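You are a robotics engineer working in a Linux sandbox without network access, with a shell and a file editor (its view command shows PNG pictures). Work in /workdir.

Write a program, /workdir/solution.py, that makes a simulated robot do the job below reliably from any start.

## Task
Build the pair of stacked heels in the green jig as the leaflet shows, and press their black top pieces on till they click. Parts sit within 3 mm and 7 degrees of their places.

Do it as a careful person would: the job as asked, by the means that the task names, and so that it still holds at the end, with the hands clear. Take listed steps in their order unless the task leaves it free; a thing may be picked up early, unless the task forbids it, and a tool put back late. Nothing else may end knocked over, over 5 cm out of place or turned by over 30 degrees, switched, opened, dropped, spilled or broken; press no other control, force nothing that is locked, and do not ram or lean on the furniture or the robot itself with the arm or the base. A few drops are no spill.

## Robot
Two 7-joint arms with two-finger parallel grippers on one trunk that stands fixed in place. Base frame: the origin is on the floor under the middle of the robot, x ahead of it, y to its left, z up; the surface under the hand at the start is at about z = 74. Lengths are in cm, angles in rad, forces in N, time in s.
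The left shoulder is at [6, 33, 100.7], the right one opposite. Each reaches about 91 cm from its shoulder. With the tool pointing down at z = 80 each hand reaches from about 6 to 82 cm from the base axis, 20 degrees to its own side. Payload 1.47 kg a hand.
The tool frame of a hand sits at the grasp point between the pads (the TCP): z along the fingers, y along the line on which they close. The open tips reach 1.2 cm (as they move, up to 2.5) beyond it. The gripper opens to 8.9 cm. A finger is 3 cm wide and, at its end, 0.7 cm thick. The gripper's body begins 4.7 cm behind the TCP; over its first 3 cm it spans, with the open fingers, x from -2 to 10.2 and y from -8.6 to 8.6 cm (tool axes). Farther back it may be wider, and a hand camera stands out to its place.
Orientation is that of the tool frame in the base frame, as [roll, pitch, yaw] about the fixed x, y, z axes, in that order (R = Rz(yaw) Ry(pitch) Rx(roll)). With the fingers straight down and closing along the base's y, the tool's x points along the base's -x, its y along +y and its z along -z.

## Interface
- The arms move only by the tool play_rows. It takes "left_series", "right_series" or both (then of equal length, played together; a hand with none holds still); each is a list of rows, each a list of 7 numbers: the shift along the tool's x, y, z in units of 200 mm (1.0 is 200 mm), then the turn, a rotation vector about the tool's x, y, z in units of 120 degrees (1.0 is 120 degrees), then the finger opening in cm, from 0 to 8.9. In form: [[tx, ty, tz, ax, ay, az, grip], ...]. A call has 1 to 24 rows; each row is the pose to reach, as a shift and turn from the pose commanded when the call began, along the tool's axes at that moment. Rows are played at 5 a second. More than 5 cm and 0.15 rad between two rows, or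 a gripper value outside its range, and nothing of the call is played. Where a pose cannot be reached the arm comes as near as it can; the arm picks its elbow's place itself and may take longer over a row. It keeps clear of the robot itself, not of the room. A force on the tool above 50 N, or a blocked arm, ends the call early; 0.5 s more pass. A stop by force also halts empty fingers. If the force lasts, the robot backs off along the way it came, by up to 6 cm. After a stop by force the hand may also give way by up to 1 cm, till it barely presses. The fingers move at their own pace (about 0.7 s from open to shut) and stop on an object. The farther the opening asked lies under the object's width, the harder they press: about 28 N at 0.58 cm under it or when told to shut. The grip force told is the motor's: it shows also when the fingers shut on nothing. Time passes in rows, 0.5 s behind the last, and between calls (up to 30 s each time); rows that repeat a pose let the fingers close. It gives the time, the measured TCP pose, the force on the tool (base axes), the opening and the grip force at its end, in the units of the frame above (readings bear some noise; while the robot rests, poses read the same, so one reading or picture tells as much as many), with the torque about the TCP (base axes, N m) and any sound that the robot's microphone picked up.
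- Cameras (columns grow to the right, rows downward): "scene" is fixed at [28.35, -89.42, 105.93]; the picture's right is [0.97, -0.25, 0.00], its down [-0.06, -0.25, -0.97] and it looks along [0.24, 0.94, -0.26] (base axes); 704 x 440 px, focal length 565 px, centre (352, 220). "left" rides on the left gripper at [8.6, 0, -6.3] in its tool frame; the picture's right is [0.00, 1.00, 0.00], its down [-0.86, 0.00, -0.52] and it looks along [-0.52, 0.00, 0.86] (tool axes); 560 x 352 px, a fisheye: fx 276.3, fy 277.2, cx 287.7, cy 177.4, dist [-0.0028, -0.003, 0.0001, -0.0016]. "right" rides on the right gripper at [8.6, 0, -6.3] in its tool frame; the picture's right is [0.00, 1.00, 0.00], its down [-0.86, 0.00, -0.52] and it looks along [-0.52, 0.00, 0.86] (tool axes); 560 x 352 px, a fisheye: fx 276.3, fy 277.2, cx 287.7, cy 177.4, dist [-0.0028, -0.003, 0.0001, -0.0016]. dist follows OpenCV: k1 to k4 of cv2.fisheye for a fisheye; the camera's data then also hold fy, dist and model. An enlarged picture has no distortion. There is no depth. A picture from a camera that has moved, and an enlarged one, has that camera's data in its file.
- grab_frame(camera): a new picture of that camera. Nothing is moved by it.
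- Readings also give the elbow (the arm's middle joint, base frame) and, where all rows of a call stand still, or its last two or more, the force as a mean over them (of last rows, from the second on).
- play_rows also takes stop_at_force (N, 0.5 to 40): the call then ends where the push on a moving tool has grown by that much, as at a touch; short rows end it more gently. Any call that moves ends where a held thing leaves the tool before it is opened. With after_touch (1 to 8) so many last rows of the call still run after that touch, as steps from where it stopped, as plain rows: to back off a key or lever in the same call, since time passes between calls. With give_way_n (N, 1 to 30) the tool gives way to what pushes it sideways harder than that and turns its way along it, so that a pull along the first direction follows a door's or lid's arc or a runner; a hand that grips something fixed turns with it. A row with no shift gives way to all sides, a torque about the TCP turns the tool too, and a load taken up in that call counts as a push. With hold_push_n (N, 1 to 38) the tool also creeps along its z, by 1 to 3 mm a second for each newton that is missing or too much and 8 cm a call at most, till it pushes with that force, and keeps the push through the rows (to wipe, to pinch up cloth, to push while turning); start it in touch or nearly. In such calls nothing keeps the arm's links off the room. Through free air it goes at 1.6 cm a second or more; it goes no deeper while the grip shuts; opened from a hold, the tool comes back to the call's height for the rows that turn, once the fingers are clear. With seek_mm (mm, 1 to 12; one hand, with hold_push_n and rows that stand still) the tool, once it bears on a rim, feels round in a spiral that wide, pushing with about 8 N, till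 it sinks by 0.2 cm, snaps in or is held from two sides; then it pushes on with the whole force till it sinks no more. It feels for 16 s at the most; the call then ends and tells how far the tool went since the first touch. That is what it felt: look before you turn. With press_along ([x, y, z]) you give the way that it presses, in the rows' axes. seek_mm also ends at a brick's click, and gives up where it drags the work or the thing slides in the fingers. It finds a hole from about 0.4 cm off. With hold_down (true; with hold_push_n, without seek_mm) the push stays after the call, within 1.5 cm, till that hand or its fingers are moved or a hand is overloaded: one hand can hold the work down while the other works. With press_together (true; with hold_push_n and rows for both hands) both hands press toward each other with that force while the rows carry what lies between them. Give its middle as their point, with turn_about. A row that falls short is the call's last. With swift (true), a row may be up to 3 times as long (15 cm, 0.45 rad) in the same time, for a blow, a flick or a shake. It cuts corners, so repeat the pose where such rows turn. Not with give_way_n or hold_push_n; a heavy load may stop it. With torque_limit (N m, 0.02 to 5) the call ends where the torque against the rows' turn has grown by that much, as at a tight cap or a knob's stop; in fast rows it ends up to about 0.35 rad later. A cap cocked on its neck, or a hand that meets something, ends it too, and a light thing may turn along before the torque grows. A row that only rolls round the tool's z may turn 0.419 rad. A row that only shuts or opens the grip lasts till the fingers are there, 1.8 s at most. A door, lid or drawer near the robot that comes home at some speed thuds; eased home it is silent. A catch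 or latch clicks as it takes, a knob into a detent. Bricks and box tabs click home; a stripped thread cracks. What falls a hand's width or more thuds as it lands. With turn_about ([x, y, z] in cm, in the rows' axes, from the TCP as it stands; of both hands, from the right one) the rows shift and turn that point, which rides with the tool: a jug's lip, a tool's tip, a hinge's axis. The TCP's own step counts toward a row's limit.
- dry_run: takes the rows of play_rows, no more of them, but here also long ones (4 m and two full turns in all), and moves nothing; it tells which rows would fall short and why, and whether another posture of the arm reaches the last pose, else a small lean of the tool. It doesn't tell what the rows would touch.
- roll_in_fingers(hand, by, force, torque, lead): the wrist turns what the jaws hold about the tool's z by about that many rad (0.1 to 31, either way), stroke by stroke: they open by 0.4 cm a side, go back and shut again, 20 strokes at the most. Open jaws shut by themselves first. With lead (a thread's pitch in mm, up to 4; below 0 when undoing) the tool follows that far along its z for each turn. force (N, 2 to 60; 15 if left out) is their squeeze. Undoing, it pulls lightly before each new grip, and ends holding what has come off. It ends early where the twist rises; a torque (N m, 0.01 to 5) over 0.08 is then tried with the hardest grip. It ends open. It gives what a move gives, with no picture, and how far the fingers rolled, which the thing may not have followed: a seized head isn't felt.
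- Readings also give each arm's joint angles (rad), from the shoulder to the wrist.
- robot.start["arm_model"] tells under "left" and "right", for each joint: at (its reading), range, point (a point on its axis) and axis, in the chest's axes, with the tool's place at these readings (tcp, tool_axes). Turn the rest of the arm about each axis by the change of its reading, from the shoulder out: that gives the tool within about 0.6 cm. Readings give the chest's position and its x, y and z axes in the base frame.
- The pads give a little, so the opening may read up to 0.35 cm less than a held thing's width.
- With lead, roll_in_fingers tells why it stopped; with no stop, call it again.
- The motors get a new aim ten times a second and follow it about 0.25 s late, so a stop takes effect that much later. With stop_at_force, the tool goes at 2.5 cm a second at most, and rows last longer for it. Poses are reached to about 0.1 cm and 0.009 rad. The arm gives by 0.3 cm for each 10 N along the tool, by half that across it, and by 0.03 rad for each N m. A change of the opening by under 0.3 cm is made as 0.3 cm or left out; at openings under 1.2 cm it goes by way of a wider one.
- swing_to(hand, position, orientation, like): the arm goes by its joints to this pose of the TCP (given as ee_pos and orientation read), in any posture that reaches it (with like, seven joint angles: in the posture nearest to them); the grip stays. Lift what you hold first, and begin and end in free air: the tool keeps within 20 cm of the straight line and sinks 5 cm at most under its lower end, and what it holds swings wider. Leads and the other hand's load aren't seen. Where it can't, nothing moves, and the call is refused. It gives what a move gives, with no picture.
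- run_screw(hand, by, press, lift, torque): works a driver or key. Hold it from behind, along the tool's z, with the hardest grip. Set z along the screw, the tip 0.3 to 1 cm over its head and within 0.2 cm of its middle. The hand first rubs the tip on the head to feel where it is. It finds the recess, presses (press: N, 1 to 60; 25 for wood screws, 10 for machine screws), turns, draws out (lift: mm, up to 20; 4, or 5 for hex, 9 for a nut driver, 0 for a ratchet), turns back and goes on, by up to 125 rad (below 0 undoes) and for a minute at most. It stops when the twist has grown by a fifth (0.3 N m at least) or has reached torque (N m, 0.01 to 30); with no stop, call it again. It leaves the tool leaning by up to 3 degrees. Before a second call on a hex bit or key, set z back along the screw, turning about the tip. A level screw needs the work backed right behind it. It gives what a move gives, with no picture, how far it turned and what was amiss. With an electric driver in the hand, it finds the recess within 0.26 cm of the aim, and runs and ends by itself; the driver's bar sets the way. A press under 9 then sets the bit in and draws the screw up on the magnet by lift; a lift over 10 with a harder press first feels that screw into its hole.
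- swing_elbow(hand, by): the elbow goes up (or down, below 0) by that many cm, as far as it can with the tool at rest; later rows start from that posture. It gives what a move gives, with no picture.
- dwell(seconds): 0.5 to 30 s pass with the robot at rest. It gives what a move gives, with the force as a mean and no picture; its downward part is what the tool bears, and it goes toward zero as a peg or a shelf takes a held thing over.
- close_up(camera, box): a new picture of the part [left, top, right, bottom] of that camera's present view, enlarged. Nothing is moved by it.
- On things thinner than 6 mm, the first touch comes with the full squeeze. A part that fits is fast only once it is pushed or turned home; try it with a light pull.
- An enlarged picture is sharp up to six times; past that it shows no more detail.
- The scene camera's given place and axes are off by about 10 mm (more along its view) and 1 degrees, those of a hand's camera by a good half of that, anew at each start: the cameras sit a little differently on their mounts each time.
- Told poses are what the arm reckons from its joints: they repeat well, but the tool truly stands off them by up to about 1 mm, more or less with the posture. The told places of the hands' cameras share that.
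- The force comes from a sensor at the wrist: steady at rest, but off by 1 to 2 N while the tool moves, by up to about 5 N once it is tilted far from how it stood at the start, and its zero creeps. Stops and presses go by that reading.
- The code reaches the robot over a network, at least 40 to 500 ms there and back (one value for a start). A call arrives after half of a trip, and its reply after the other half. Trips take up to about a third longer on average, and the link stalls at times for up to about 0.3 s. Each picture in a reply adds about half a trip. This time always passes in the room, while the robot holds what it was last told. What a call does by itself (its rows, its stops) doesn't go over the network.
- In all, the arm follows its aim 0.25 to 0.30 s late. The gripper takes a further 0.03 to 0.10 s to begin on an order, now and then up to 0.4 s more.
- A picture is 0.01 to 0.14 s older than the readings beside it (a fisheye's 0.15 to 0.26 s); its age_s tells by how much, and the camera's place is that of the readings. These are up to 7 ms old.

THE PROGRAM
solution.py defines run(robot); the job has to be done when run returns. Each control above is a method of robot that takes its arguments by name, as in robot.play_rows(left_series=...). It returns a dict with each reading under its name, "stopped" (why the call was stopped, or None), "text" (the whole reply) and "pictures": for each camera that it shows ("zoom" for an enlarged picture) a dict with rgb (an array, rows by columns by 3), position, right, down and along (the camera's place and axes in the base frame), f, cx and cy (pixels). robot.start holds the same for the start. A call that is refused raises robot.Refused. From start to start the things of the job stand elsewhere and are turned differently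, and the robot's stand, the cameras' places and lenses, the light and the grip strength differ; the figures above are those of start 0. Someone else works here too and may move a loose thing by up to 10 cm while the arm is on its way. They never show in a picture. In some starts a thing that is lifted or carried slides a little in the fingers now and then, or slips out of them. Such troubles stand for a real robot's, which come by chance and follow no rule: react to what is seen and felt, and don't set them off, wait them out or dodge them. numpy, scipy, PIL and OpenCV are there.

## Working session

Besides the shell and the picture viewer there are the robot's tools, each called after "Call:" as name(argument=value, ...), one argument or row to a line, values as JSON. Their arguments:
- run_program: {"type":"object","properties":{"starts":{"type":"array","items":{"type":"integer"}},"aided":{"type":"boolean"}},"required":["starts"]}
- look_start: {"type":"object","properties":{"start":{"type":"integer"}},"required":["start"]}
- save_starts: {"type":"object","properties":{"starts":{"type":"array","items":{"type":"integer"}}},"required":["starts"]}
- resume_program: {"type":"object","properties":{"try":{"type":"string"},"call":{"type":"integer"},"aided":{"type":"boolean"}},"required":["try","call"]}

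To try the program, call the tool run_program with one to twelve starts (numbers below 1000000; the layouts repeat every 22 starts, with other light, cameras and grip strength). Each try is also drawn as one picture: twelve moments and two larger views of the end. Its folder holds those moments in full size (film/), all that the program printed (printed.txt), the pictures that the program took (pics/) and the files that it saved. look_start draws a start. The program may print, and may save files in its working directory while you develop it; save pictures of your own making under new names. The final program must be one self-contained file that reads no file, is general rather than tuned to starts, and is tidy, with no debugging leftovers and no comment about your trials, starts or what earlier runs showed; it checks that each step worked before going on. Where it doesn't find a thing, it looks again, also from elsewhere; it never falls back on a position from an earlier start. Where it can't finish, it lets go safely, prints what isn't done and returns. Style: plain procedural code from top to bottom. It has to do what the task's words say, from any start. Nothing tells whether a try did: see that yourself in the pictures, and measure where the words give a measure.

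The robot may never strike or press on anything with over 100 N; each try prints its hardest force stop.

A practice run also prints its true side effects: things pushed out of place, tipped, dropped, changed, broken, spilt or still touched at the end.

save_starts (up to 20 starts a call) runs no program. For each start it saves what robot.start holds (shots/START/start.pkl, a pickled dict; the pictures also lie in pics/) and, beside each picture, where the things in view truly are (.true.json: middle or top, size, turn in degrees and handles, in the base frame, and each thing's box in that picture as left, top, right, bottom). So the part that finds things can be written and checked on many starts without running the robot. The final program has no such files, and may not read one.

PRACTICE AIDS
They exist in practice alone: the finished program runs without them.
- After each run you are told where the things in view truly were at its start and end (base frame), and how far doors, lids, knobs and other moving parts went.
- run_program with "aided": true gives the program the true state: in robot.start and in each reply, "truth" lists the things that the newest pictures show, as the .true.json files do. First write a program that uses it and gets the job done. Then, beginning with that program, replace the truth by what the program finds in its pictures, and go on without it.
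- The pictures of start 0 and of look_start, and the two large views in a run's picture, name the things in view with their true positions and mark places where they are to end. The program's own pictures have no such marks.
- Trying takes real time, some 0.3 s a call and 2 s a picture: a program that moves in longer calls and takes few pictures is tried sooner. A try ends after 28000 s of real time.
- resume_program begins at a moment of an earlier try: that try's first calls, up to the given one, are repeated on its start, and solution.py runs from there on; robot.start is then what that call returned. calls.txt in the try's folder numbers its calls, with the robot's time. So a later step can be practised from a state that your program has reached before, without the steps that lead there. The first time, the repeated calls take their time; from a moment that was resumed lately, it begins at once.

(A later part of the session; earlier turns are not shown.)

Call:
run_program(
  starts=[0,1,2,3,4,5,6,7,8,9,10,11],
  aided=true,
)

```text
start 0: the program ran to its end; ended at 33 s after 18 calls; force stops 0; side effects: none; picture: runs/004_start0/film.png
truly, at the start (base frame, cm): heel seat middle [77.3, 2.4, 74.7], turned -59.0 degrees; heel dowel middle [71.9, 25.6, 76.9], turned -61.0 degrees; heel dowel middle [74.3, 21.2, 76.9], turned -61.0 degrees; heel lift middle [35.1, 12.8, 74.5], turned 114.0 degrees; heel lift middle [39.7, 29.0, 74.5], turned 135.0 degrees; heel lift middle [39.7, 3.1, 74.5], turned -145.0 degrees; heel seat middle [49.0, -31.6, 74.7], turned -109.0 degrees; heel dowel middle [62.2, -22.0, 76.9], turned -57.0 degrees; heel dowel middle [65.0, -26.1, 76.9], turned -57.0 degrees; heel lift middle [42.0, -15.3, 74.5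], turned 136.0 degrees; heel lift middle [64.8, -38.1, 74.5], turned -131.0 degrees; heel lift middle [49.3, -43.2, 74.5], turned -79.0 degrees; top piece middle [48.7, 45.1, 74.5], turned 101.0 degrees; top piece middle [78.8, -23.6, 74.5], turned 53.0 degrees; dowel holder middle [73.1, 23.4, 75.0], turned -61.0 degrees; dowel holder middle [63.6, -24.1, 75.0], turned -57.0 degrees
truly, at the end (base frame, cm): heel seat middle [77.3, 2.4, 74.7], turned -59.0 degrees; heel dowel middle [71.9, 25.6, 76.9], turned -61.0 degrees; heel dowel middle [74.3, 21.2, 76.9], turned -61.0 degrees; heel lift middle [35.1, 12.8, 74.5], turned 114.0 degrees; heel lift middle [39.7, 29.0, 74.5], turned 135.0 degrees; heel lift middle [39.7, 3.1, 74.5], turned -145.0 degrees; heel seat middle [49.0, -31.6, 74.7], turned -109.0 degrees; heel dowel middle [62.2, -22.0, 76.9], turned -57.0 degrees; heel dowel middle [65.0, -26.1, 76.9], turned -57.0 degrees; heel lift middle [42.0, -15.3, 74.5], turned 136.0 degrees; heel lift middle [64.8, -38.1, 74.5], turned -131.0 degrees; heel lift middle [49.3, -43.2, 74.5], turned -79.0 degrees; top piece middle [48.7, 45.1, 74.5], turned 101.0 degrees; top piece middle [78.8, -23.6, 74.5], turned 53.0 degrees; dowel holder middle [63.6, -24.1, 75.0], turned -57.0 degrees
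survey t 5.5 [40.8, 40.04, 102.14] err [-0.07  0.04 -0.03] [-0.001  0.     0.001] F [0.8, 0.8, -0.5] gap 8.87 0.1 q [-0.38, -0.84, 0.11, 2.75, 0.35, 0.73, -0.49] tw 25.1 -0.22  
survey t 8.2 [40.86, 11.98, 102.13] err [-0.01 -0.02 -0.04] [-0.     0.002 -0.   ] F [0.8, 1.0, -0.4] gap 8.87 0.0 q [-0.29, -0.85, 0.84, 2.55, 0.51, 0.77, 0.22] tw 30.6 0.60  
survey t 10.9 [67.89, 12.04, 102.19] err [0.02 0.04 0.02] [-0.001  0.    -0.001] F [0.8, 0.9, -0.5] gap 8.87 0.0 q [-1.85, -0.47, 2.06, 1.75, 0.38, 0.65, 0.13] tw 50.5 0.37  
survey t 13.8 [67.84, 40.01, 102.14] err [-0.03  0.01 -0.03] [-0.003  0.    -0.002] F [0.8, 0.8, -0.5] gap 8.87 0.1 q [-2.3, -0.27, 2.1, 1.9, 0.53, 0.61, -0.49] tw 47.0 -0.13  
park t 16.5 [39.92, 45.03, 101.96] err [-0.08  0.03 -0.04] [ 0.002 -0.009  0.003] F [0.1, 0.2, -0.1] gap 8.87 0.0 q [-2.47, 0.64, 2.34, 2.27, -0.45, 1.36, 0.08] tw 38.3 -0.34  
survey t 22.0 [40.91, -39.98, 102.19] err [0.04 0.02 0.02] [-0.005 -0.002  0.   ] F [-0.1, 0.1, 0.0] gap 8.87 0.0 q [0.09, -0.88, -0.32, 2.76, -0.23, 0.7, -0.05] tw 25.1 0.22  
survey t 24.7 [40.83, -11.92, 102.16] err [-0.04  0.08 -0.01] [-0.006 -0.002  0.002] F [0.0, 0.2, -0.1] gap 8.87 0.2 q [0.22, -0.6, 0.41, 2.57, -0.13, 0.69, 0.7] tw 30.6 -0.60  
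survey t 27.4 [67.88, -12.0, 102.16] err [ 0.01  0.   -0.01] [-0.005  0.     0.002] F [-0.1, 0.2, -0.1] gap 8.87 0.0 q [0.02, 0.28, 0.39, 1.74, -0.48, 0.68, 0.68] tw 50.5 -0.37  
survey t 30.2 [67.86, -40.02, 102.22] err [-0.01 -0.02  0.05] [-0.003 -0.002  0.001] F [0.0, 0.0, -0.2] gap 8.87 0.1 q [-0.42, 0.15, 0.3, 1.93, 0.04, 0.54, -0.16] tw 47.0 0.13  
park t 32.9 [40.02, -44.96, 102.01] err [0.02 0.04 0.01] [-0.006 -0.005 -0.   ] F [0.3, 0.0, 0.2] gap 8.87 0.1 q [-0.54, -0.41, 0.17, 2.28, 0.07, 1.26, -0.4] tw 38.4 0.34

start 1: the program ran to its end; ended at 32 s after 18 calls; force stops 0; side effects: none; picture: runs/004_start1/film.png
truly, at the start (base frame, cm): heel seat middle [74.3, -17.3, 74.7], turned 113.0 degrees; heel dowel middle [74.1, 10.7, 76.9], turned -61.0 degrees; heel dowel middle [76.6, 6.3, 76.9], turned -61.0 degrees; heel lift middle [48.1, -2.0, 74.5], turned -159.0 degrees; heel lift middle [55.8, 7.1, 74.5], turned -11.0 degrees; heel lift middle [79.3, -6.2, 74.5], turned 102.0 degrees; heel seat middle [53.3, -40.6, 74.7], turned -71.0 degrees; heel dowel middle [65.8, -32.7, 76.9], turned -67.0 degrees; heel dowel middle [67.8, -37.3, 76.9], turned -67.0 degrees; heel lift middle [79.2, -27.4, 74.5], turned 86.0 degrees; heel lift middle [48.4, -29.5, 74.5], turned 151.0 degrees; heel lift middle [75.9, -52.2, 74.5], turned 171.0 degrees; top piece middle [40.4, 7.3, 74.5], turned -74.0 degrees; top piece middle [77.6, -40.9, 74.5], turned -80.0 degrees; dowel holder middle [66.8, -35.0, 75.0], turned -67.0 degrees; dowel holder middle [75.3, 8.5, 75.0], turned -61.0 degrees
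truly, at the end (base frame, cm): heel seat middle [74.3, -17.3, 74.7], turned 113.0 degrees; heel dowel middle [74.1, 10.7, 76.9], turned -61.0 degrees; heel dowel middle [76.6, 6.3, 76.9], turned -61.0 degrees; heel lift middle [48.1, -2.0, 74.5], turned -159.0 degrees; heel lift middle [55.8, 7.1, 74.5], turned -11.0 degrees; heel lift middle [79.3, -6.2, 74.5], turned 102.0 degrees; heel seat middle [53.3, -40.6, 74.7], turned -71.0 degrees; heel dowel middle [65.8, -32.7, 76.9], turned -67.0 degrees; heel dowel middle [67.8, -37.3, 76.9], turned -67.0 degrees; heel lift middle [79.2, -27.4, 74.5], turned 86.0 degrees; heel lift middle [48.4, -29.5, 74.5], turned 151.0 degrees; heel lift middle [75.9, -52.2, 74.5], turned 171.0 degrees; top piece middle [40.4, 7.3, 74.5], turned -74.0 degrees; top piece middle [77.6, -40.9, 74.5], turned -80.0 degrees; dowel holder middle [66.8, -35.0, 75.0], turned -67.0 degrees
survey t 5.5 [40.88, 39.98, 102.19] err [ 0.01 -0.02  0.02] [0.001 0.    0.001] F [-0.2, -2.2, -0.1] gap 8.88 0.0 q [-0.32, -0.83, 0.06, 2.76, 0.28, 0.71, -0.43] tw 25.2 -0.22  
survey t 8.2 [40.84, 12.0, 102.18] err [-0.03  0.    0.01] [0.003 0.    0.001] F [-0.3, -2.1, 0.1] gap 8.88 0.0 q [-0.24, -0.81, 0.8, 2.55, 0.43, 0.74, 0.28] tw 30.7 0.60  
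survey t 10.8 [67.84, 12.0, 102.23] err [-0.03  0.    0.06] [ 0.003  0.002 -0.   ] F [-0.4, -2.2, 0.0] gap 8.88 0.1 q [-1.88, -0.45, 2.1, 1.75, 0.32, 0.65, 0.16] tw 50.6 0.37  
survey t 13.6 [67.84, 39.98, 102.16] err [-0.03 -0.02 -0.01] [ 0.002  0.    -0.001] F [-0.2, -1.8, -0.1] gap 8.88 0.0 q [-2.33, -0.26, 2.13, 1.91, 0.5, 0.6, -0.46] tw 47.0 -0.13  
park t 16.2 [39.97, 45.0, 102.0] err [-0.03  0.    0.  ] [ 0.002 -0.007  0.002] F [-0.1, 0.0, -0.6] gap 8.88 0.0 q [-2.49, 0.62, 2.36, 2.26, -0.43, 1.36, 0.06] tw 38.4 -0.34  
survey t 21.7 [40.85, -39.94, 102.17] err [-0.02  0.06 -0.  ] [-0.001  0.002 -0.001] F [0.0, -0.1, -1.1] gap 8.88 0.0 q [-0.11, -0.84, -0.13, 2.76, 0.02, 0.69, -0.24] tw 25.2 0.22  
survey t 24.3 [40.84, -11.97, 102.11] err [-0.03  0.03 -0.06] [-0.001  0.002 -0.003] F [0.1, -0.4, -1.1] gap 8.88 0.0 q [-0.03, -0.69, 0.63, 2.57, 0.15, 0.69, 0.49] tw 30.7 -0.60  
survey t 27.0 [67.87, -12.05, 102.13] err [-0.   -0.05 -0.04] [-0.001  0.002 -0.003] F [-0.1, -0.3, -0.8] gap 8.88 0.1 q [-0.31, 0.36, 0.79, 1.72, -0.68, 0.75, 0.8] tw 50.5 -0.37  
survey t 29.8 [67.85, -40.02, 102.18] err [-0.02 -0.02  0.01] [-0.003  0.    -0.002] F [-0.2, -0.2, -0.9] gap 8.88 0.1 q [-0.94, 0.21, 0.86, 1.92, -0.18, 0.55, -0.01] tw 47.0 0.13  
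park t 32.4 [39.92, -44.96, 101.98] err [-0.08  0.04 -0.02] [-0.    -0.005 -0.   ] F [-0.2, -0.3, 0.2] gap 8.88 0.1 q [-1.07, -0.51, 0.6, 2.28, 0.29, 1.3, -0.61] tw 38.4 0.34

start 2: the program ran to its end; ended at 32 s after 18 calls; force stops 0; side effects: none; picture: runs/004_start2/film.png
truly, at the start (base frame, cm): heel seat middle [47.2, -12.5, 74.7], turned -111.0 degrees; heel dowel middle [79.6, 12.2, 76.9], turned -70.0 degrees; heel dowel middle [81.2, 7.5, 76.9], turned -70.0 degrees; heel lift middle [65.9, 17.9, 74.5], turned 113.0 degrees; heel lift middle [55.1, 20.0, 74.5], turned -70.0 degrees; heel lift middle [54.3, -3.7, 74.5], turned 38.0 degrees; heel seat middle [64.2, -30.8, 74.7], turned -5.0 degrees; heel dowel middle [73.8, -33.3, 76.9], turned -98.0 degrees; heel dowel middle [73.1, -38.3, 76.9], turned -98.0 degrees; heel lift middle [50.8, -57.6, 74.5], turned 85.0 degrees; heel lift middle [76.9, -24.5, 74.5], turned 126.0 degrees; heel lift middle [50.3, -35.3, 74.5], turned -72.0 degrees; top piece middle [67.1, 32.7, 74.5], turned -72.0 degrees; top piece middle [89.5, -35.4, 74.5], turned 118.0 degrees
truly, at the end (base frame, cm): heel seat middle [47.2, -12.5, 74.7], turned -111.0 degrees; heel dowel middle [79.6, 12.2, 76.9], turned -70.0 degrees; heel dowel middle [81.2, 7.5, 76.9], turned -70.0 degrees; heel lift middle [65.9, 17.9, 74.5], turned 113.0 degrees; heel lift middle [55.1, 20.0, 74.5], turned -70.0 degrees; heel lift middle [54.3, -3.7, 74.5], turned 38.0 degrees; heel seat middle [64.2, -30.8, 74.7], turned -5.0 degrees; heel dowel middle [73.8, -33.3, 76.9], turned -98.0 degrees; heel dowel middle [73.1, -38.3, 76.9], turned -98.0 degrees; heel lift middle [50.8, -57.6, 74.5], turned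 85.0 degrees; heel lift middle [76.9, -24.5, 74.5], turned 126.0 degrees; heel lift middle [50.3, -35.3, 74.5], turned -72.0 degrees; top piece middle [67.1, 32.7, 74.5], turned -72.0 degrees; top piece middle [89.5, -35.4, 74.5], turned 118.0 degrees; dowel holder middle [73.4, -35.8, 75.0], turned -98.0 degrees
survey t 5.5 [40.89, 40.02, 102.18] err [0.02 0.02 0.01] [-0.003  0.    -0.002] F [-0.4, 0.0, -0.5] gap 8.89 0.1 q [-0.22, -0.83, -0.04, 2.76, 0.16, 0.7, -0.35] tw 25.2 -0.23  
survey t 8.0 [40.87, 11.99, 102.19] err [-0.   -0.01  0.02] [-0.001  0.002  0.001] F [-0.2, 0.2, -0.4] gap 8.89 0.2 q [-0.11, -0.73, 0.7, 2.56, 0.26, 0.7, 0.4] tw 30.7 0.60  
survey t 10.6 [67.89, 12.06, 102.15] err [ 0.02  0.06 -0.02] [-0.001  0.002  0.001] F [-0.2, 0.0, -0.7] gap 8.89 0.1 q [-0.47, 0.43, 1.0, 1.71, -0.81, 0.8, 0.86] tw 50.5 0.37  
survey t 13.3 [67.91, 39.99, 102.16] err [ 0.04 -0.01 -0.01] [-0.003  0.     0.   ] F [-0.3, -0.1, -0.4] gap 8.89 0.0 q [-1.23, 0.36, 1.21, 1.9, -0.48, 0.6, 0.19] tw 47.1 -0.13  
park t 15.9 [39.96, 44.92, 101.97] err [-0.04 -0.08 -0.03] [-0.002 -0.007 -0.005] F [-0.4, -0.3, 0.0] gap 8.89 0.1 q [-2.39, 0.68, 2.3, 2.26, -0.5, 1.4, 0.12] tw 38.3 -0.34  
survey t 21.4 [40.9, -40.0, 102.16] err [ 0.03  0.   -0.01] [ 0.001 -0.003 -0.004] F [0.1, -0.2, 0.2] gap 8.89 0.1 q [0.08, -0.87, -0.31, 2.76, -0.22, 0.7, -0.06] tw 25.1 0.22  
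survey t 24.0 [40.86, -11.92, 102.15] err [-0.01  0.08 -0.02] [ 0.001 -0.002 -0.002] F [0.3, -0.1, 0.1] gap 8.89 0.1 q [0.21, -0.61, 0.42, 2.57, -0.11, 0.68, 0.69] tw 30.6 -0.61  
survey t 26.7 [67.92, -12.01, 102.2] err [ 0.05 -0.01  0.03] [ 0.001 -0.002 -0.002] F [0.0, 0.0, 0.0] gap 8.89 0.1 q [0.0, 0.28, 0.41, 1.74, -0.49, 0.68, 0.68] tw 50.5 -0.37  
survey t 29.4 [67.86, -40.08, 102.18] err [-0.01 -0.08  0.01] [ 0.001 -0.004 -0.002] F [0.1, 0.0, 0.2] gap 8.89 0.1 q [-0.43, 0.15, 0.32, 1.93, 0.04, 0.53, -0.16] tw 46.9 0.13  
park t 32.0 [39.97, -44.97, 101.96] err [-0.03  0.03 -0.04] [-0.001 -0.004 -0.   ] F [0.2, -0.2, -0.1] gap 8.89 0.1 q [-0.56, -0.41, 0.18, 2.28, 0.08, 1.26, -0.41] tw 38.4 0.34

start 3: the program ran to its end; ended at 32 s after 18 calls; force stops 0; side effects: none; picture: runs/004_start3/film.png
truly, at the start (base frame, cm): heel seat middle [41.4, -3.9, 74.7], turned -82.0 degrees; heel dowel middle [73.2, 10.7, 76.9], turned -64.0 degrees; heel dowel middle [75.4, 6.2, 76.9], turned -64.0 degrees; heel lift middle [42.7, -17.0, 74.5], turned 165.0 degrees; heel lift middle [50.8, -17.3, 74.5], turned -15.0 degrees; heel lift middle [74.1, -14.1, 74.5], turned -104.0 degrees; heel seat middle [73.0, -26.7, 74.7], turned 157.0 degrees; heel dowel middle [65.9, -35.3, 76.9], turned -82.0 degrees; heel dowel middle [66.6, -40.2, 76.9], turned -82.0 degrees; heel lift middle [48.1, -31.3, 74.5], turned 22.0 degrees; heel lift middle [57.0, -37.2, 74.5], turned -115.0 degrees; heel lift middle [67.6, -49.4, 74.5], turned 81.0 degrees; top piece middle [65.5, 24.3, 74.5], turned 12.0 degrees; top piece middle [34.8, -47.0, 74.5], turned -107.0 degrees
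truly, at the end (base frame, cm): heel seat middle [41.4, -3.9, 74.7], turned -82.0 degrees; heel dowel middle [73.2, 10.7, 76.9], turned -64.0 degrees; heel dowel middle [75.4, 6.2, 76.9], turned -64.0 degrees; heel lift middle [42.7, -17.0, 74.5], turned 165.0 degrees; heel lift middle [50.8, -17.3, 74.5], turned -15.0 degrees; heel lift middle [74.1, -14.1, 74.5], turned -104.0 degrees; heel seat middle [73.0, -26.7, 74.7], turned 157.0 degrees; heel dowel middle [65.9, -35.3, 76.9], turned -82.0 degrees; heel dowel middle [66.6, -40.2, 76.9], turned -82.0 degrees; heel lift middle [48.1, -31.3, 74.5], turned 22.0 degrees; heel lift middle [57.0, -37.2, 74.5], turned -115.0 degrees; heel lift middle [67.6, -49.4, 74.5], turned 81.0 degrees; top piece middle [65.5, 24.3, 74.5], turned 12.0 degrees; top piece middle [34.8, -47.0, 74.5], turned -107.0 degrees; dowel holder middle [66.3, -37.8, 75.0], turned -82.0 degrees
survey t 5.5 [40.85, 40.03, 102.11] err [-0.02  0.03 -0.06] [-0.001 -0.004 -0.003] F [0.2, 0.2, 0.4] gap 8.89 0.0 q [-0.29, -0.84, 0.03, 2.76, 0.25, 0.7, -0.42] tw 25.0 -0.23  
survey t 8.1 [40.87, 11.95, 102.15] err [-0.   -0.05 -0.02] [-0.001 -0.004 -0.005] F [0.0, 0.3, -0.3] gap 8.89 0.2 q [-0.21, -0.79, 0.79, 2.56, 0.4, 0.72, 0.3] tw 30.5 0.60  
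survey t 10.8 [67.92, 12.01, 102.17] err [ 0.05  0.01 -0.  ] [ 0.001 -0.004  0.001] F [0.2, 0.1, -0.1] gap 8.89 0.1 q [-1.91, -0.43, 2.14, 1.76, 0.28, 0.63, 0.19] tw 50.5 0.37  
survey t 13.5 [67.88, 39.95, 102.18] err [ 0.01 -0.05  0.01] [ 0.    -0.004  0.   ] F [-0.3, 0.0, 0.2] gap 8.89 0.0 q [-2.34, -0.25, 2.14, 1.91, 0.5, 0.6, -0.46] tw 46.9 -0.13  
park t 16.0 [40.02, 45.0, 101.93] err [ 0.02  0.   -0.07] [-0.002 -0.005  0.002] F [-0.1, 0.2, -0.2] gap 8.89 0.1 q [-2.51, 0.6, 2.37, 2.26, -0.42, 1.35, 0.05] tw 38.4 -0.34  
survey t 21.5 [40.88, -40.02, 102.16] err [ 0.01 -0.02 -0.01] [0.001 0.    0.003] F [-0.3, 0.0, -0.1] gap 8.89 0.1 q [0.08, -0.87, -0.31, 2.76, -0.21, 0.7, -0.07] tw 25.2 0.23  
survey t 24.0 [40.88, -11.99, 102.17] err [ 0.01  0.01 -0.  ] [-0.     0.002  0.002] F [-0.6, -0.1, 0.0] gap 8.89 0.1 q [0.21, -0.61, 0.42, 2.57, -0.1, 0.68, 0.68] tw 30.7 -0.60  
survey t 26.7 [67.95, -12.03, 102.2] err [ 0.08 -0.03  0.03] [-0.001  0.     0.003] F [-0.6, -0.1, 0.2] gap 8.89 0.0 q [0.0, 0.28, 0.41, 1.74, -0.49, 0.68, 0.68] tw 50.6 -0.37  
survey t 29.4 [67.9, -40.06, 102.21] err [ 0.03 -0.06  0.04] [-0.003  0.     0.   ] F [-0.6, 0.0, -0.1] gap 8.89 0.0 q [-0.43, 0.15, 0.32, 1.92, 0.04, 0.54, -0.15] tw 47.1 0.13  
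park t 31.9 [39.99, -44.97, 101.93] err [-0.01  0.03 -0.07] [ 0.004 -0.007  0.003] F [0.4, -0.2, 0.0] gap 8.89 0.1 q [-0.57, -0.41, 0.19, 2.29, 0.09, 1.26, -0.42] tw 38.4 0.34

start 4: the program ran to its end; ended at 34 s after 18 calls; force stops 0; side effects: none; picture: runs/004_start4/film.png
truly, at the start (base frame, cm): heel seat middle [77.8, 0.8, 74.7], turned 117.0 degrees; heel dowel middle [80.9, 34.5, 76.9], turned -125.0 degrees; heel dowel middle [78.0, 30.4, 76.9], turned -125.0 degrees; heel lift middle [66.7, 32.2, 74.5], turned -11.0 degrees; heel lift middle [73.0, 11.8, 74.5], turned 81.0 degrees; heel lift middle [56.9, 45.0, 74.5], turned -125.0 degrees; heel seat middle [64.7, -28.6, 74.7], turned 160.0 degrees; heel dowel middle [67.0, -8.0, 76.9], turned -120.0 degrees; heel dowel middle [64.5, -12.3, 76.9], turned -120.0 degrees; heel lift middle [35.4, -30.9, 74.5], turned 167.0 degrees; heel lift middle [76.2, -24.3, 74.5], turned -112.0 degrees; heel lift middle [45.6, -39.4, 74.5], turned -63.0 degrees; top piece middle [49.0, 11.5, 74.5], turned 98.0 degrees; top piece middle [47.2, -1.5, 74.5], turned 61.0 degrees; dowel holder middle [65.8, -10.2, 75.0], turned -120.0 degrees
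truly, at the end (base frame, cm): heel seat middle [77.8, 0.8, 74.7], turned 117.0 degrees; heel dowel middle [80.9, 34.5, 76.9], turned -125.0 degrees; heel dowel middle [78.0, 30.4, 76.9], turned -125.0 degrees; heel lift middle [66.7, 32.2, 74.5], turned -11.0 degrees; heel lift middle [73.0, 11.8, 74.5], turned 81.0 degrees; heel lift middle [56.9, 45.0, 74.5], turned -125.0 degrees; heel seat middle [64.7, -28.6, 74.7], turned 160.0 degrees; heel dowel middle [67.0, -8.0, 76.9], turned -120.0 degrees; heel dowel middle [64.5, -12.3, 76.9], turned -120.0 degrees; heel lift middle [35.4, -30.9, 74.5], turned 167.0 degrees; heel lift middle [76.2, -24.3, 74.5], turned -112.0 degrees; heel lift middle [45.6, -39.4, 74.5], turned -63.0 degrees; top piece middle [49.0, 11.5, 74.5], turned 98.0 degrees; top piece middle [47.2, -1.5, 74.5], turned 61.0 degrees
survey t 5.5 [40.84, 40.01, 102.18] err [-0.03  0.01  0.01] [ 0.001  0.    -0.003] F [-0.6, -0.1, 0.2] gap 8.88 0.1 q [-0.08, -0.85, -0.17, 2.76, -0.02, 0.69, -0.21] tw 25.1 -0.23  
survey t 8.2 [40.91, 11.99, 102.15] err [ 0.04 -0.01 -0.02] [-0.     0.002 -0.002] F [-0.4, -0.1, 0.1] gap 8.88 0.1 q [0.03, -0.66, 0.58, 2.57, 0.09, 0.68, 0.53] tw 30.7 0.60  
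survey t 11.0 [67.92, 11.99, 102.2] err [ 0.05 -0.01  0.03] [-0.001  0.    -0.003] F [-0.5, 0.1, -0.1] gap 8.88 0.1 q [-0.23, 0.33, 0.69, 1.73, -0.62, 0.72, 0.76] tw 50.5 0.37  
survey t 13.7 [67.89, 40.03, 102.18] err [0.02 0.03 0.01] [-0.001  0.    -0.001] F [-0.1, 0.0, 0.1] gap 8.88 0.0 q [-0.82, 0.19, 0.73, 1.92, -0.1, 0.54, -0.06] tw 47.0 -0.13  
park t 16.4 [39.97, 44.98, 102.04] err [-0.03 -0.02  0.04] [-0.004 -0.005 -0.003] F [-0.2, -0.3, 0.2] gap 8.88 0.1 q [-0.93, -0.46, 0.49, 2.28, 0.22, 1.28, -0.55] tw 38.5 -0.34  
survey t 22.0 [40.94, -39.95, 102.14] err [ 0.07  0.05 -0.03] [-0.001  0.002 -0.003] F [0.4, 0.7, 0.1] gap 8.88 0.1 q [0.1, -0.87, -0.33, 2.75, -0.25, 0.71, -0.03] tw 25.2 0.22  
survey t 24.8 [40.86, -11.98, 102.15] err [-0.01  0.02 -0.02] [-0.003  0.002 -0.002] F [0.3, 0.4, 0.2] gap 8.88 0.0 q [0.22, -0.6, 0.41, 2.57, -0.12, 0.69, 0.69] tw 30.7 -0.60  
survey t 27.7 [67.83, -11.97, 102.16] err [-0.04  0.03 -0.01] [-0.001  0.002 -0.001] F [0.3, 0.5, 0.1] gap 8.88 0.1 q [0.02, 0.28, 0.39, 1.74, -0.48, 0.68, 0.68] tw 50.5 -0.37  
survey t 30.6 [67.88, -40.0, 102.15] err [ 0.01  0.   -0.02] [-0.001  0.     0.001] F [0.3, 0.5, 0.2] gap 8.88 0.1 q [-0.42, 0.15, 0.3, 1.93, 0.04, 0.54, -0.16] tw 47.0 0.13  
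park t 33.5 [39.97, -44.94, 102.0] err [-0.03  0.06  0.  ] [ 0.002 -0.002  0.004] F [0.2, -0.1, 0.0] gap 8.88 0.0 q [-0.5, -0.4, 0.14, 2.28, 0.06, 1.26, -0.39] tw 38.5 0.34

start 5: the program ran to its end; ended at 33 s after 18 calls; force stops 0; side effects: none; picture: runs/004_start5/film.png
truly, at the start (base frame, cm): heel seat middle [72.9, 9.8, 74.7], turned -34.0 degrees; heel dowel middle [72.0, 29.1, 76.9], turned -71.0 degrees; heel dowel middle [73.7, 24.4, 76.9], turned -71.0 degrees; heel lift middle [62.5, 36.2, 74.5], turned 144.0 degrees; heel lift middle [49.2, 37.3, 74.5], turned 68.0 degrees; heel lift middle [46.1, 4.5, 74.5], turned 39.0 degrees; heel seat middle [54.4, -31.4, 74.7], turned 58.0 degrees; heel dowel middle [70.4, -11.4, 76.9], turned -90.0 degrees; heel dowel middle [70.4, -16.4, 76.9], turned -90.0 degrees; heel lift middle [80.9, -27.3, 74.5], turned -96.0 degrees; heel lift middle [49.3, -16.7, 74.5], turned -151.0 degrees; heel lift middle [62.5, -17.7, 74.5], turned 39.0 degrees; top piece middle [47.3, 19.7, 74.5], turned -139.0 degrees; top piece middle [44.6, -31.4, 74.5], turned 70.0 degrees; dowel holder middle [70.4, -13.9, 75.0], turned -90.0 degrees; dowel holder middle [72.8, 26.8, 75.0], turned -71.0 degrees
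truly, at the end (base frame, cm): heel seat middle [72.9, 9.8, 74.7], turned -34.0 degrees; heel dowel middle [72.0, 29.1, 76.9], turned -71.0 degrees; heel dowel middle [73.7, 24.4, 76.9], turned -71.0 degrees; heel lift middle [62.5, 36.2, 74.5], turned 144.0 degrees; heel lift middle [49.2, 37.3, 74.5], turned 68.0 degrees; heel lift middle [46.1, 4.5, 74.5], turned 39.0 degrees; heel seat middle [54.4, -31.4, 74.7], turned 58.0 degrees; heel dowel middle [70.4, -11.4, 76.9], turned -90.0 degrees; heel dowel middle [70.4, -16.4, 76.9], turned -90.0 degrees; heel lift middle [80.9, -27.3, 74.5], turned -96.0 degrees; heel lift middle [49.3, -16.7, 74.5], turned -151.0 degrees; heel lift middle [62.5, -17.7, 74.5], turned 39.0 degrees; top piece middle [47.3, 19.7, 74.5], turned -139.0 degrees; top piece middle [44.6, -31.4, 74.5], turned 70.0 degrees
survey t 5.5 [40.89, 40.03, 102.14] err [ 0.02  0.03 -0.03] [-0.003 -0.002  0.002] F [0.6, 0.0, 0.3] gap 8.89 0.1 q [-0.24, -0.83, -0.02, 2.76, 0.18, 0.7, -0.36] tw 25.1 -0.22  
survey t 8.2 [40.85, 11.98, 102.14] err [-0.02 -0.02 -0.03] [-0.003 -0.002  0.   ] F [0.3, 0.4, 0.6] gap 8.89 0.2 q [-0.14, -0.75, 0.73, 2.57, 0.31, 0.71, 0.37] tw 30.5 0.60  
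survey t 10.8 [67.89, 12.07, 102.16] err [ 0.02  0.07 -0.01] [-0.001  0.002  0.001] F [0.5, 0.0, 0.3] gap 8.89 0.1 q [-0.47, 0.43, 1.0, 1.71, -0.82, 0.81, 0.86] tw 50.5 0.37  
survey t 13.7 [67.85, 40.05, 102.15] err [-0.02  0.05 -0.02] [-0.001  0.     0.001] F [0.5, 0.2, 0.1] gap 8.89 0.0 q [-1.24, 0.36, 1.22, 1.91, -0.48, 0.6, 0.19] tw 47.0 -0.13  
park t 16.3 [39.92, 45.04, 102.0] err [-0.08  0.04  0.  ] [ 0.002 -0.007  0.003] F [-0.2, 0.0, -0.5] gap 8.89 0.2 q [-2.39, 0.69, 2.3, 2.26, -0.5, 1.4, 0.13] tw 38.3 -0.34  
survey t 21.9 [40.93, -40.03, 102.14] err [ 0.06 -0.03 -0.03] [-0.001 -0.004 -0.   ] F [0.3, -0.7, 0.4] gap 8.89 0.0 q [0.09, -0.87, -0.32, 2.76, -0.23, 0.7, -0.06] tw 25.1 0.23  
survey t 24.6 [40.86, -11.91, 102.16] err [-0.01  0.09 -0.01] [-0.001 -0.002  0.001] F [0.6, -0.7, 0.0] gap 8.89 0.1 q [0.22, -0.6, 0.41, 2.57, -0.12, 0.68, 0.69] tw 30.6 -0.60  
survey t 27.4 [67.88, -11.98, 102.15] err [ 0.01  0.02 -0.02] [ 0.    -0.003  0.002] F [0.1, -0.4, 0.0] gap 8.89 0.1 q [0.02, 0.28, 0.39, 1.75, -0.48, 0.67, 0.68] tw 50.4 -0.37  
survey t 30.1 [67.9, -39.97, 102.14] err [ 0.03  0.03 -0.03] [ 0.    -0.003  0.002] F [0.3, -0.5, 0.2] gap 8.89 0.1 q [-0.42, 0.15, 0.3, 1.93, 0.04, 0.53, -0.16] tw 47.0 0.13  
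park t 32.8 [40.01, -45.02, 101.94] err [ 0.01 -0.02 -0.06] [-0.002 -0.007  0.003] F [0.2, -0.1, 0.6] gap 8.89 0.0 q [-0.54, -0.41, 0.17, 2.29, 0.07, 1.25, -0.41] tw 38.3 0.34

start 6: the program ran to its end; ended at 34 s after 18 calls; force stops 0; side effects: none; picture: runs/004_start6/film.png
truly, at the start (base frame, cm): heel seat middle [46.1, -9.9, 74.7], turned 49.0 degrees; heel dowel middle [74.8, 27.2, 76.9], turned -80.0 degrees; heel dowel middle [75.7, 22.3, 76.9], turned -80.0 degrees; heel lift middle [67.0, 43.0, 74.5], turned -26.0 degrees; heel lift middle [80.2, 11.0, 74.5], turned -39.0 degrees; heel lift middle [56.3, 22.7, 74.5], turned -166.0 degrees; heel seat middle [74.7, -39.4, 74.7], turned 54.0 degrees; heel dowel middle [76.8, -19.6, 76.9], turned -108.0 degrees; heel dowel middle [75.3, -24.4, 76.9], turned -108.0 degrees; heel lift middle [58.5, -37.8, 74.5], turned 61.0 degrees; heel lift middle [78.1, 1.8, 74.5], turned -147.0 degrees; heel lift middle [46.4, -29.8, 74.5], turned -75.0 degrees; top piece middle [65.4, 17.1, 74.5], turned -178.0 degrees; top piece middle [55.0, -28.7, 74.5], turned -10.0 degrees; dowel holder middle [75.2, 24.8, 75.0], turned -80.0 degrees
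truly, at the end (base frame, cm): heel seat middle [46.1, -9.9, 74.7], turned 49.0 degrees; heel dowel middle [74.8, 27.2, 76.9], turned -80.0 degrees; heel dowel middle [75.7, 22.3, 76.9], turned -80.0 degrees; heel lift middle [67.0, 43.0, 74.5], turned -26.0 degrees; heel lift middle [80.2, 11.0, 74.5], turned -39.0 degrees; heel lift middle [56.3, 22.7, 74.5], turned -166.0 degrees; heel seat middle [74.7, -39.4, 74.7], turned 54.0 degrees; heel dowel middle [76.8, -19.6, 76.9], turned -108.0 degrees; heel dowel middle [75.3, -24.4, 76.9], turned -108.0 degrees; heel lift middle [58.5, -37.8, 74.5], turned 61.0 degrees; heel lift middle [78.1, 1.8, 74.5], turned -147.0 degrees; heel lift middle [46.4, -29.8, 74.5], turned -75.0 degrees; top piece middle [65.4, 17.1, 74.5], turned -178.0 degrees; top piece middle [55.0, -28.7, 74.5], turned -10.0 degrees
survey t 5.5 [40.91, 40.05, 102.15] err [ 0.04  0.05 -0.02] [-0.001 -0.004 -0.001] F [0.3, -0.2, -0.1] gap 8.88 0.2 q [-0.23, -0.83, -0.02, 2.76, 0.18, 0.69, -0.36] tw 25.1 -0.23  
survey t 8.4 [40.84, 12.01, 102.17] err [-0.03  0.01 -0.  ] [-0.001 -0.002 -0.002] F [0.3, -0.2, 0.0] gap 8.88 0.1 q [-0.12, -0.74, 0.72, 2.57, 0.28, 0.7, 0.39] tw 30.5 0.60  
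survey t 11.1 [67.88, 12.13, 102.12] err [ 0.01  0.13 -0.05] [-0.003 -0.002  0.   ] F [0.4, -0.2, -0.3] gap 8.88 0.1 q [-0.49, 0.44, 1.03, 1.71, -0.84, 0.81, 0.88] tw 50.4 0.37  
survey t 13.9 [67.88, 40.11, 102.2] err [0.01 0.11 0.03] [ 0.003  0.    -0.   ] F [0.4, -0.1, 0.0] gap 8.88 0.1 q [-1.26, 0.39, 1.25, 1.9, -0.53, 0.61, 0.22] tw 47.0 -0.13  
park t 16.6 [40.03, 44.94, 102.09] err [ 0.03 -0.06  0.09] [-0.001 -0.007 -0.   ] F [-0.2, -0.6, -0.1] gap 8.88 0.1 q [-2.36, 0.7, 2.28, 2.25, -0.52, 1.41, 0.14] tw 38.5 -0.34  
survey t 22.2 [40.9, -39.96, 102.17] err [ 0.03  0.04 -0.  ] [-0.005 -0.002  0.002] F [0.0, 0.0, -0.3] gap 8.88 0.1 q [0.09, -0.88, -0.32, 2.76, -0.24, 0.7, -0.05] tw 25.1 0.23  
survey t 25.1 [40.83, -11.93, 102.12] err [-0.04  0.07 -0.05] [-0.001 -0.002  0.003] F [-0.6, -0.3, -0.2] gap 8.88 0.0 q [0.22, -0.6, 0.4, 2.57, -0.13, 0.68, 0.7] tw 30.6 -0.60  
survey t 27.8 [67.93, -11.99, 102.16] err [ 0.06  0.01 -0.01] [-0.001  0.     0.003] F [-0.3, -0.2, -0.4] gap 8.88 0.0 q [0.02, 0.28, 0.39, 1.74, -0.48, 0.68, 0.67] tw 50.5 -0.37  
survey t 30.6 [67.88, -40.0, 102.16] err [ 0.01  0.   -0.01] [-0.001 -0.001  0.003] F [-0.5, 0.0, -0.1] gap 8.88 0.1 q [-0.41, 0.15, 0.3, 1.93, 0.04, 0.53, -0.16] tw 47.0 0.13  
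park t 33.5 [40.01, -44.97, 102.0] err [0.01 0.03 0.  ] [ 0.001 -0.002  0.004] F [-0.2, 0.0, -0.2] gap 8.88 0.1 q [-0.49, -0.4, 0.13, 2.28, 0.05, 1.26, -0.39] tw 38.5 0.34

start 7: the program ran to its end; ended at 35 s after 18 calls; force stops 0; side effects: none; picture: runs/004_start7/film.png
truly, at the start (base frame, cm): heel seat middle [73.7, -0.9, 74.7], turned -97.0 degrees; heel dowel middle [63.8, 12.3, 76.9], turned -80.0 degrees; heel dowel middle [64.7, 7.4, 76.9], turned -80.0 degrees; heel lift middle [53.9, 25.0, 74.5], turned 17.0 degrees; heel lift middle [45.3, 12.0, 74.5], turned 25.0 degrees; heel lift middle [47.9, -12.7, 74.5], turned 163.0 degrees; heel seat middle [59.8, -32.0, 74.7], turned 140.0 degrees; heel dowel middle [77.1, -22.2, 76.9], turned -93.0 degrees; heel dowel middle [76.8, -27.2, 76.9], turned -93.0 degrees; heel lift middle [53.5, -43.5, 74.5], turned -49.0 degrees; heel lift middle [44.4, -21.4, 74.5], turned 141.0 degrees; heel lift middle [74.4, -14.0, 74.5], turned 136.0 degrees; top piece middle [63.9, 33.0, 74.5], turned -165.0 degrees; top piece middle [60.7, -53.8, 74.5], turned -160.0 degrees; dowel holder middle [64.2, 9.8, 75.0], turned -80.0 degrees
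truly, at the end (base frame, cm): heel seat middle [73.7, -0.9, 74.7], turned -97.0 degrees; heel dowel middle [63.8, 12.3, 76.9], turned -80.0 degrees; heel dowel middle [64.7, 7.4, 76.9], turned -80.0 degrees; heel lift middle [53.9, 25.0, 74.5], turned 17.0 degrees; heel lift middle [45.3, 12.0, 74.5], turned 25.0 degrees; heel lift middle [47.9, -12.7, 74.5], turned 163.0 degrees; heel seat middle [59.8, -32.0, 74.7], turned 140.0 degrees; heel dowel middle [77.1, -22.2, 76.9], turned -93.0 degrees; heel dowel middle [76.8, -27.2, 76.9], turned -93.0 degrees; heel lift middle [53.5, -43.5, 74.5], turned -49.0 degrees; heel lift middle [44.4, -21.4, 74.5], turned 141.0 degrees; heel lift middle [74.4, -14.0, 74.5], turned 136.0 degrees; top piece middle [63.9, 33.0, 74.5], turned -165.0 degrees; top piece middle [60.7, -53.8, 74.5], turned -160.0 degrees
survey t 5.5 [40.81, 40.03, 102.14] err [-0.06  0.03 -0.03] [-0.005 -0.002 -0.001] F [0.4, 0.0, 0.1] gap 8.88 0.0 q [-0.22, -0.84, -0.04, 2.76, 0.17, 0.7, -0.35] tw 25.1 -0.23  
survey t 8.3 [40.9, 12.01, 102.14] err [ 0.03  0.01 -0.03] [-0.001  0.002  0.001] F [0.2, 0.5, 0.1] gap 8.88 0.0 q [-0.12, -0.73, 0.71, 2.56, 0.27, 0.7, 0.4] tw 30.6 0.60  
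survey t 11.3 [67.9, 12.04, 102.18] err [0.03 0.04 0.01] [-0.001  0.002  0.001] F [0.3, 0.2, -0.1] gap 8.88 0.0 q [-0.46, 0.43, 0.99, 1.71, -0.81, 0.8, 0.86] tw 50.5 0.37  
survey t 14.2 [67.83, 40.05, 102.15] err [-0.04  0.05 -0.02] [-0.003  0.     0.   ] F [0.0, 0.2, -0.3] gap 8.88 0.2 q [-1.24, 0.36, 1.22, 1.91, -0.49, 0.6, 0.2] tw 47.0 -0.13  
park t 17.2 [39.97, 44.98, 102.0] err [-0.03 -0.02  0.  ] [ 0.002 -0.009  0.001] F [0.0, -0.2, 0.2] gap 8.88 0.0 q [-2.38, 0.69, 2.3, 2.26, -0.51, 1.4, 0.13] tw 38.3 -0.34  
survey t 22.8 [40.83, -40.01, 102.1] err [-0.04 -0.01 -0.07] [ 0.001 -0.002  0.001] F [0.1, -0.6, 0.2] gap 8.88 0.0 q [0.09, -0.88, -0.32, 2.76, -0.23, 0.7, -0.06] tw 25.0 0.23  
survey t 25.7 [40.83, -11.92, 102.14] err [-0.04  0.08 -0.03] [ 0.001 -0.002  0.003] F [0.0, -0.3, -0.1] gap 8.88 0.0 q [0.22, -0.6, 0.41, 2.57, -0.12, 0.68, 0.69] tw 30.5 -0.60  
survey t 28.8 [67.89, -12.02, 102.18] err [ 0.02 -0.02  0.01] [ 0.001 -0.002  0.003] F [-0.1, -0.4, 0.5] gap 8.88 0.0 q [0.02, 0.28, 0.39, 1.75, -0.48, 0.67, 0.67] tw 50.4 -0.37  
survey t 31.7 [67.91, -40.0, 102.13] err [ 0.04  0.   -0.04] [ 0.003 -0.002  0.004] F [0.1, -0.9, -0.1] gap 8.88 0.1 q [-0.42, 0.15, 0.3, 1.93, 0.05, 0.53, -0.17] tw 47.0 0.13  
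park t 34.8 [40.01, -44.99, 102.02] err [0.01 0.01 0.02] [ 0.002 -0.003 -0.002] F [-0.2, -0.1, -0.3] gap 8.88 0.1 q [-0.54, -0.41, 0.17, 2.28, 0.07, 1.26, -0.41] tw 38.5 0.34

start 8: the program ran to its end; ended at 32 s after 18 calls; force stops 0; side effects: none; picture: runs/004_start8/film.png
truly, at the start (base frame, cm): heel seat middle [47.4, -18.0, 74.7], turned 39.0 degrees; heel dowel middle [65.3, 21.6, 76.9], turned -72.0 degrees; heel dowel middle [66.9, 16.8, 76.9], turned -72.0 degrees; heel lift middle [44.8, 6.4, 74.5], turned 100.0 degrees; heel lift middle [67.7, 8.1, 74.5], turned -160.0 degrees; heel lift middle [43.8, -8.3, 74.5], turned -33.0 degrees; heel seat middle [54.9, -7.8, 74.7], turned 15.0 degrees; heel dowel middle [63.8, -32.7, 76.9], turned -64.0 degrees; heel dowel middle [66.0, -37.2, 76.9], turned -64.0 degrees; heel lift middle [53.7, -32.4, 74.5], turned -81.0 degrees; heel lift middle [85.3, -16.8, 74.5], turned 117.0 degrees; heel lift middle [73.8, -47.8, 74.5], turned 12.0 degrees; top piece middle [62.2, 33.9, 74.5], turned 126.0 degrees; top piece middle [91.7, -33.9, 74.5], turned 141.0 degrees; dowel holder middle [66.1, 19.2, 75.0], turned -72.0 degrees; dowel holder middle [64.9, -34.9, 75.0], turned -64.0 degrees
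truly, at the end (base frame, cm): heel seat middle [47.4, -18.0, 74.7], turned 39.0 degrees; heel dowel middle [65.3, 21.6, 76.9], turned -72.0 degrees; heel dowel middle [66.9, 16.8, 76.9], turned -72.0 degrees; heel lift middle [44.8, 6.4, 74.5], turned 100.0 degrees; heel lift middle [67.7, 8.1, 74.5], turned -160.0 degrees; heel lift middle [43.8, -8.3, 74.5], turned -33.0 degrees; heel seat middle [54.9, -7.8, 74.7], turned 15.0 degrees; heel dowel middle [63.8, -32.7, 76.9], turned -64.0 degrees; heel dowel middle [66.0, -37.2, 76.9], turned -64.0 degrees; heel lift middle [53.7, -32.4, 74.5], turned -81.0 degrees; heel lift middle [85.3, -16.8, 74.5], turned 117.0 degrees; heel lift middle [73.8, -47.8, 74.5], turned 12.0 degrees; top piece middle [62.2, 33.9, 74.5], turned 126.0 degrees; top piece middle [91.7, -33.9, 74.5], turned 141.0 degrees; dowel holder middle [64.9, -34.9, 75.0], turned -64.0 degrees
survey t 5.5 [40.82, 40.01, 102.19] err [-0.05  0.01  0.02] [-0.003  0.     0.001] F [-0.1, 0.1, -0.2] gap 8.88 0.1 q [0.18, -0.9, -0.4, 2.75, -0.35, 0.73, 0.04] tw 25.1 -0.22  
survey t 8.0 [40.89, 11.96, 102.14] err [ 0.02 -0.04 -0.03] [-0.003  0.     0.   ] F [0.2, 0.1, -0.2] gap 8.88 0.0 q [0.35, -0.57, 0.3, 2.57, -0.23, 0.7, 0.78] tw 30.6 0.60  
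survey t 10.5 [67.9, 12.02, 102.05] err [ 0.03  0.02 -0.12] [-0.003  0.002  0.   ] F [0.0, -0.3, -0.4] gap 8.88 0.0 q [0.17, 0.27, 0.22, 1.75, -0.4, 0.66, 0.63] tw 50.5 0.37  
survey t 13.2 [67.85, 40.02, 102.14] err [-0.02  0.02 -0.03] [-0.003  0.     0.   ] F [0.1, 0.0, 0.1] gap 8.88 0.1 q [-0.25, 0.14, 0.13, 1.93, 0.1, 0.54, -0.2] tw 47.0 -0.13  
park t 15.7 [39.9, 45.02, 101.91] err [-0.1   0.02 -0.09] [-0.002 -0.004  0.004] F [0.4, -0.4, 0.0] gap 8.88 0.1 q [-0.34, -0.4, 0.0, 2.29, 0.0, 1.26, -0.34] tw 38.3 -0.34  
survey t 21.2 [40.81, -39.94, 102.12] err [-0.06  0.06 -0.05] [-0.001 -0.005 -0.004] F [0.4, 0.1, 0.1] gap 8.88 0.2 q [0.22, -0.92, -0.44, 2.75, -0.4, 0.73, 0.08] tw 24.9 0.22  
survey t 23.9 [40.87, -11.93, 102.18] err [-0.    0.07  0.01] [ 0.001  0.003 -0.002] F [0.0, 0.0, 0.0] gap 8.88 0.0 q [0.38, -0.57, 0.26, 2.56, -0.26, 0.7, 0.8] tw 30.7 -0.60  
survey t 26.5 [67.94, -12.07, 102.19] err [ 0.07 -0.07  0.02] [ 0.001  0.002 -0.002] F [0.0, 0.1, 0.1] gap 8.88 0.0 q [0.2, 0.26, 0.18, 1.74, -0.39, 0.66, 0.62] tw 50.6 -0.37  
survey t 29.1 [67.83, -40.12, 102.19] err [-0.04 -0.12  0.02] [ 0.003  0.002 -0.001] F [0.2, 0.6, -0.3] gap 8.88 0.0 q [-0.21, 0.14, 0.09, 1.92, 0.1, 0.55, -0.2] tw 47.1 0.13  
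park t 31.6 [39.94, -44.91, 101.99] err [-0.06  0.09 -0.01] [-0.004 -0.002 -0.006] F [-0.1, 0.4, 0.1] gap 8.88 0.0 q [-0.3, -0.4, -0.03, 2.28, -0.01, 1.26, -0.32] tw 38.4 0.33

start 9: the program ran to its end; ended at 32 s after 18 calls; force stops 0; side effects: none; picture: runs/004_start9/film.png
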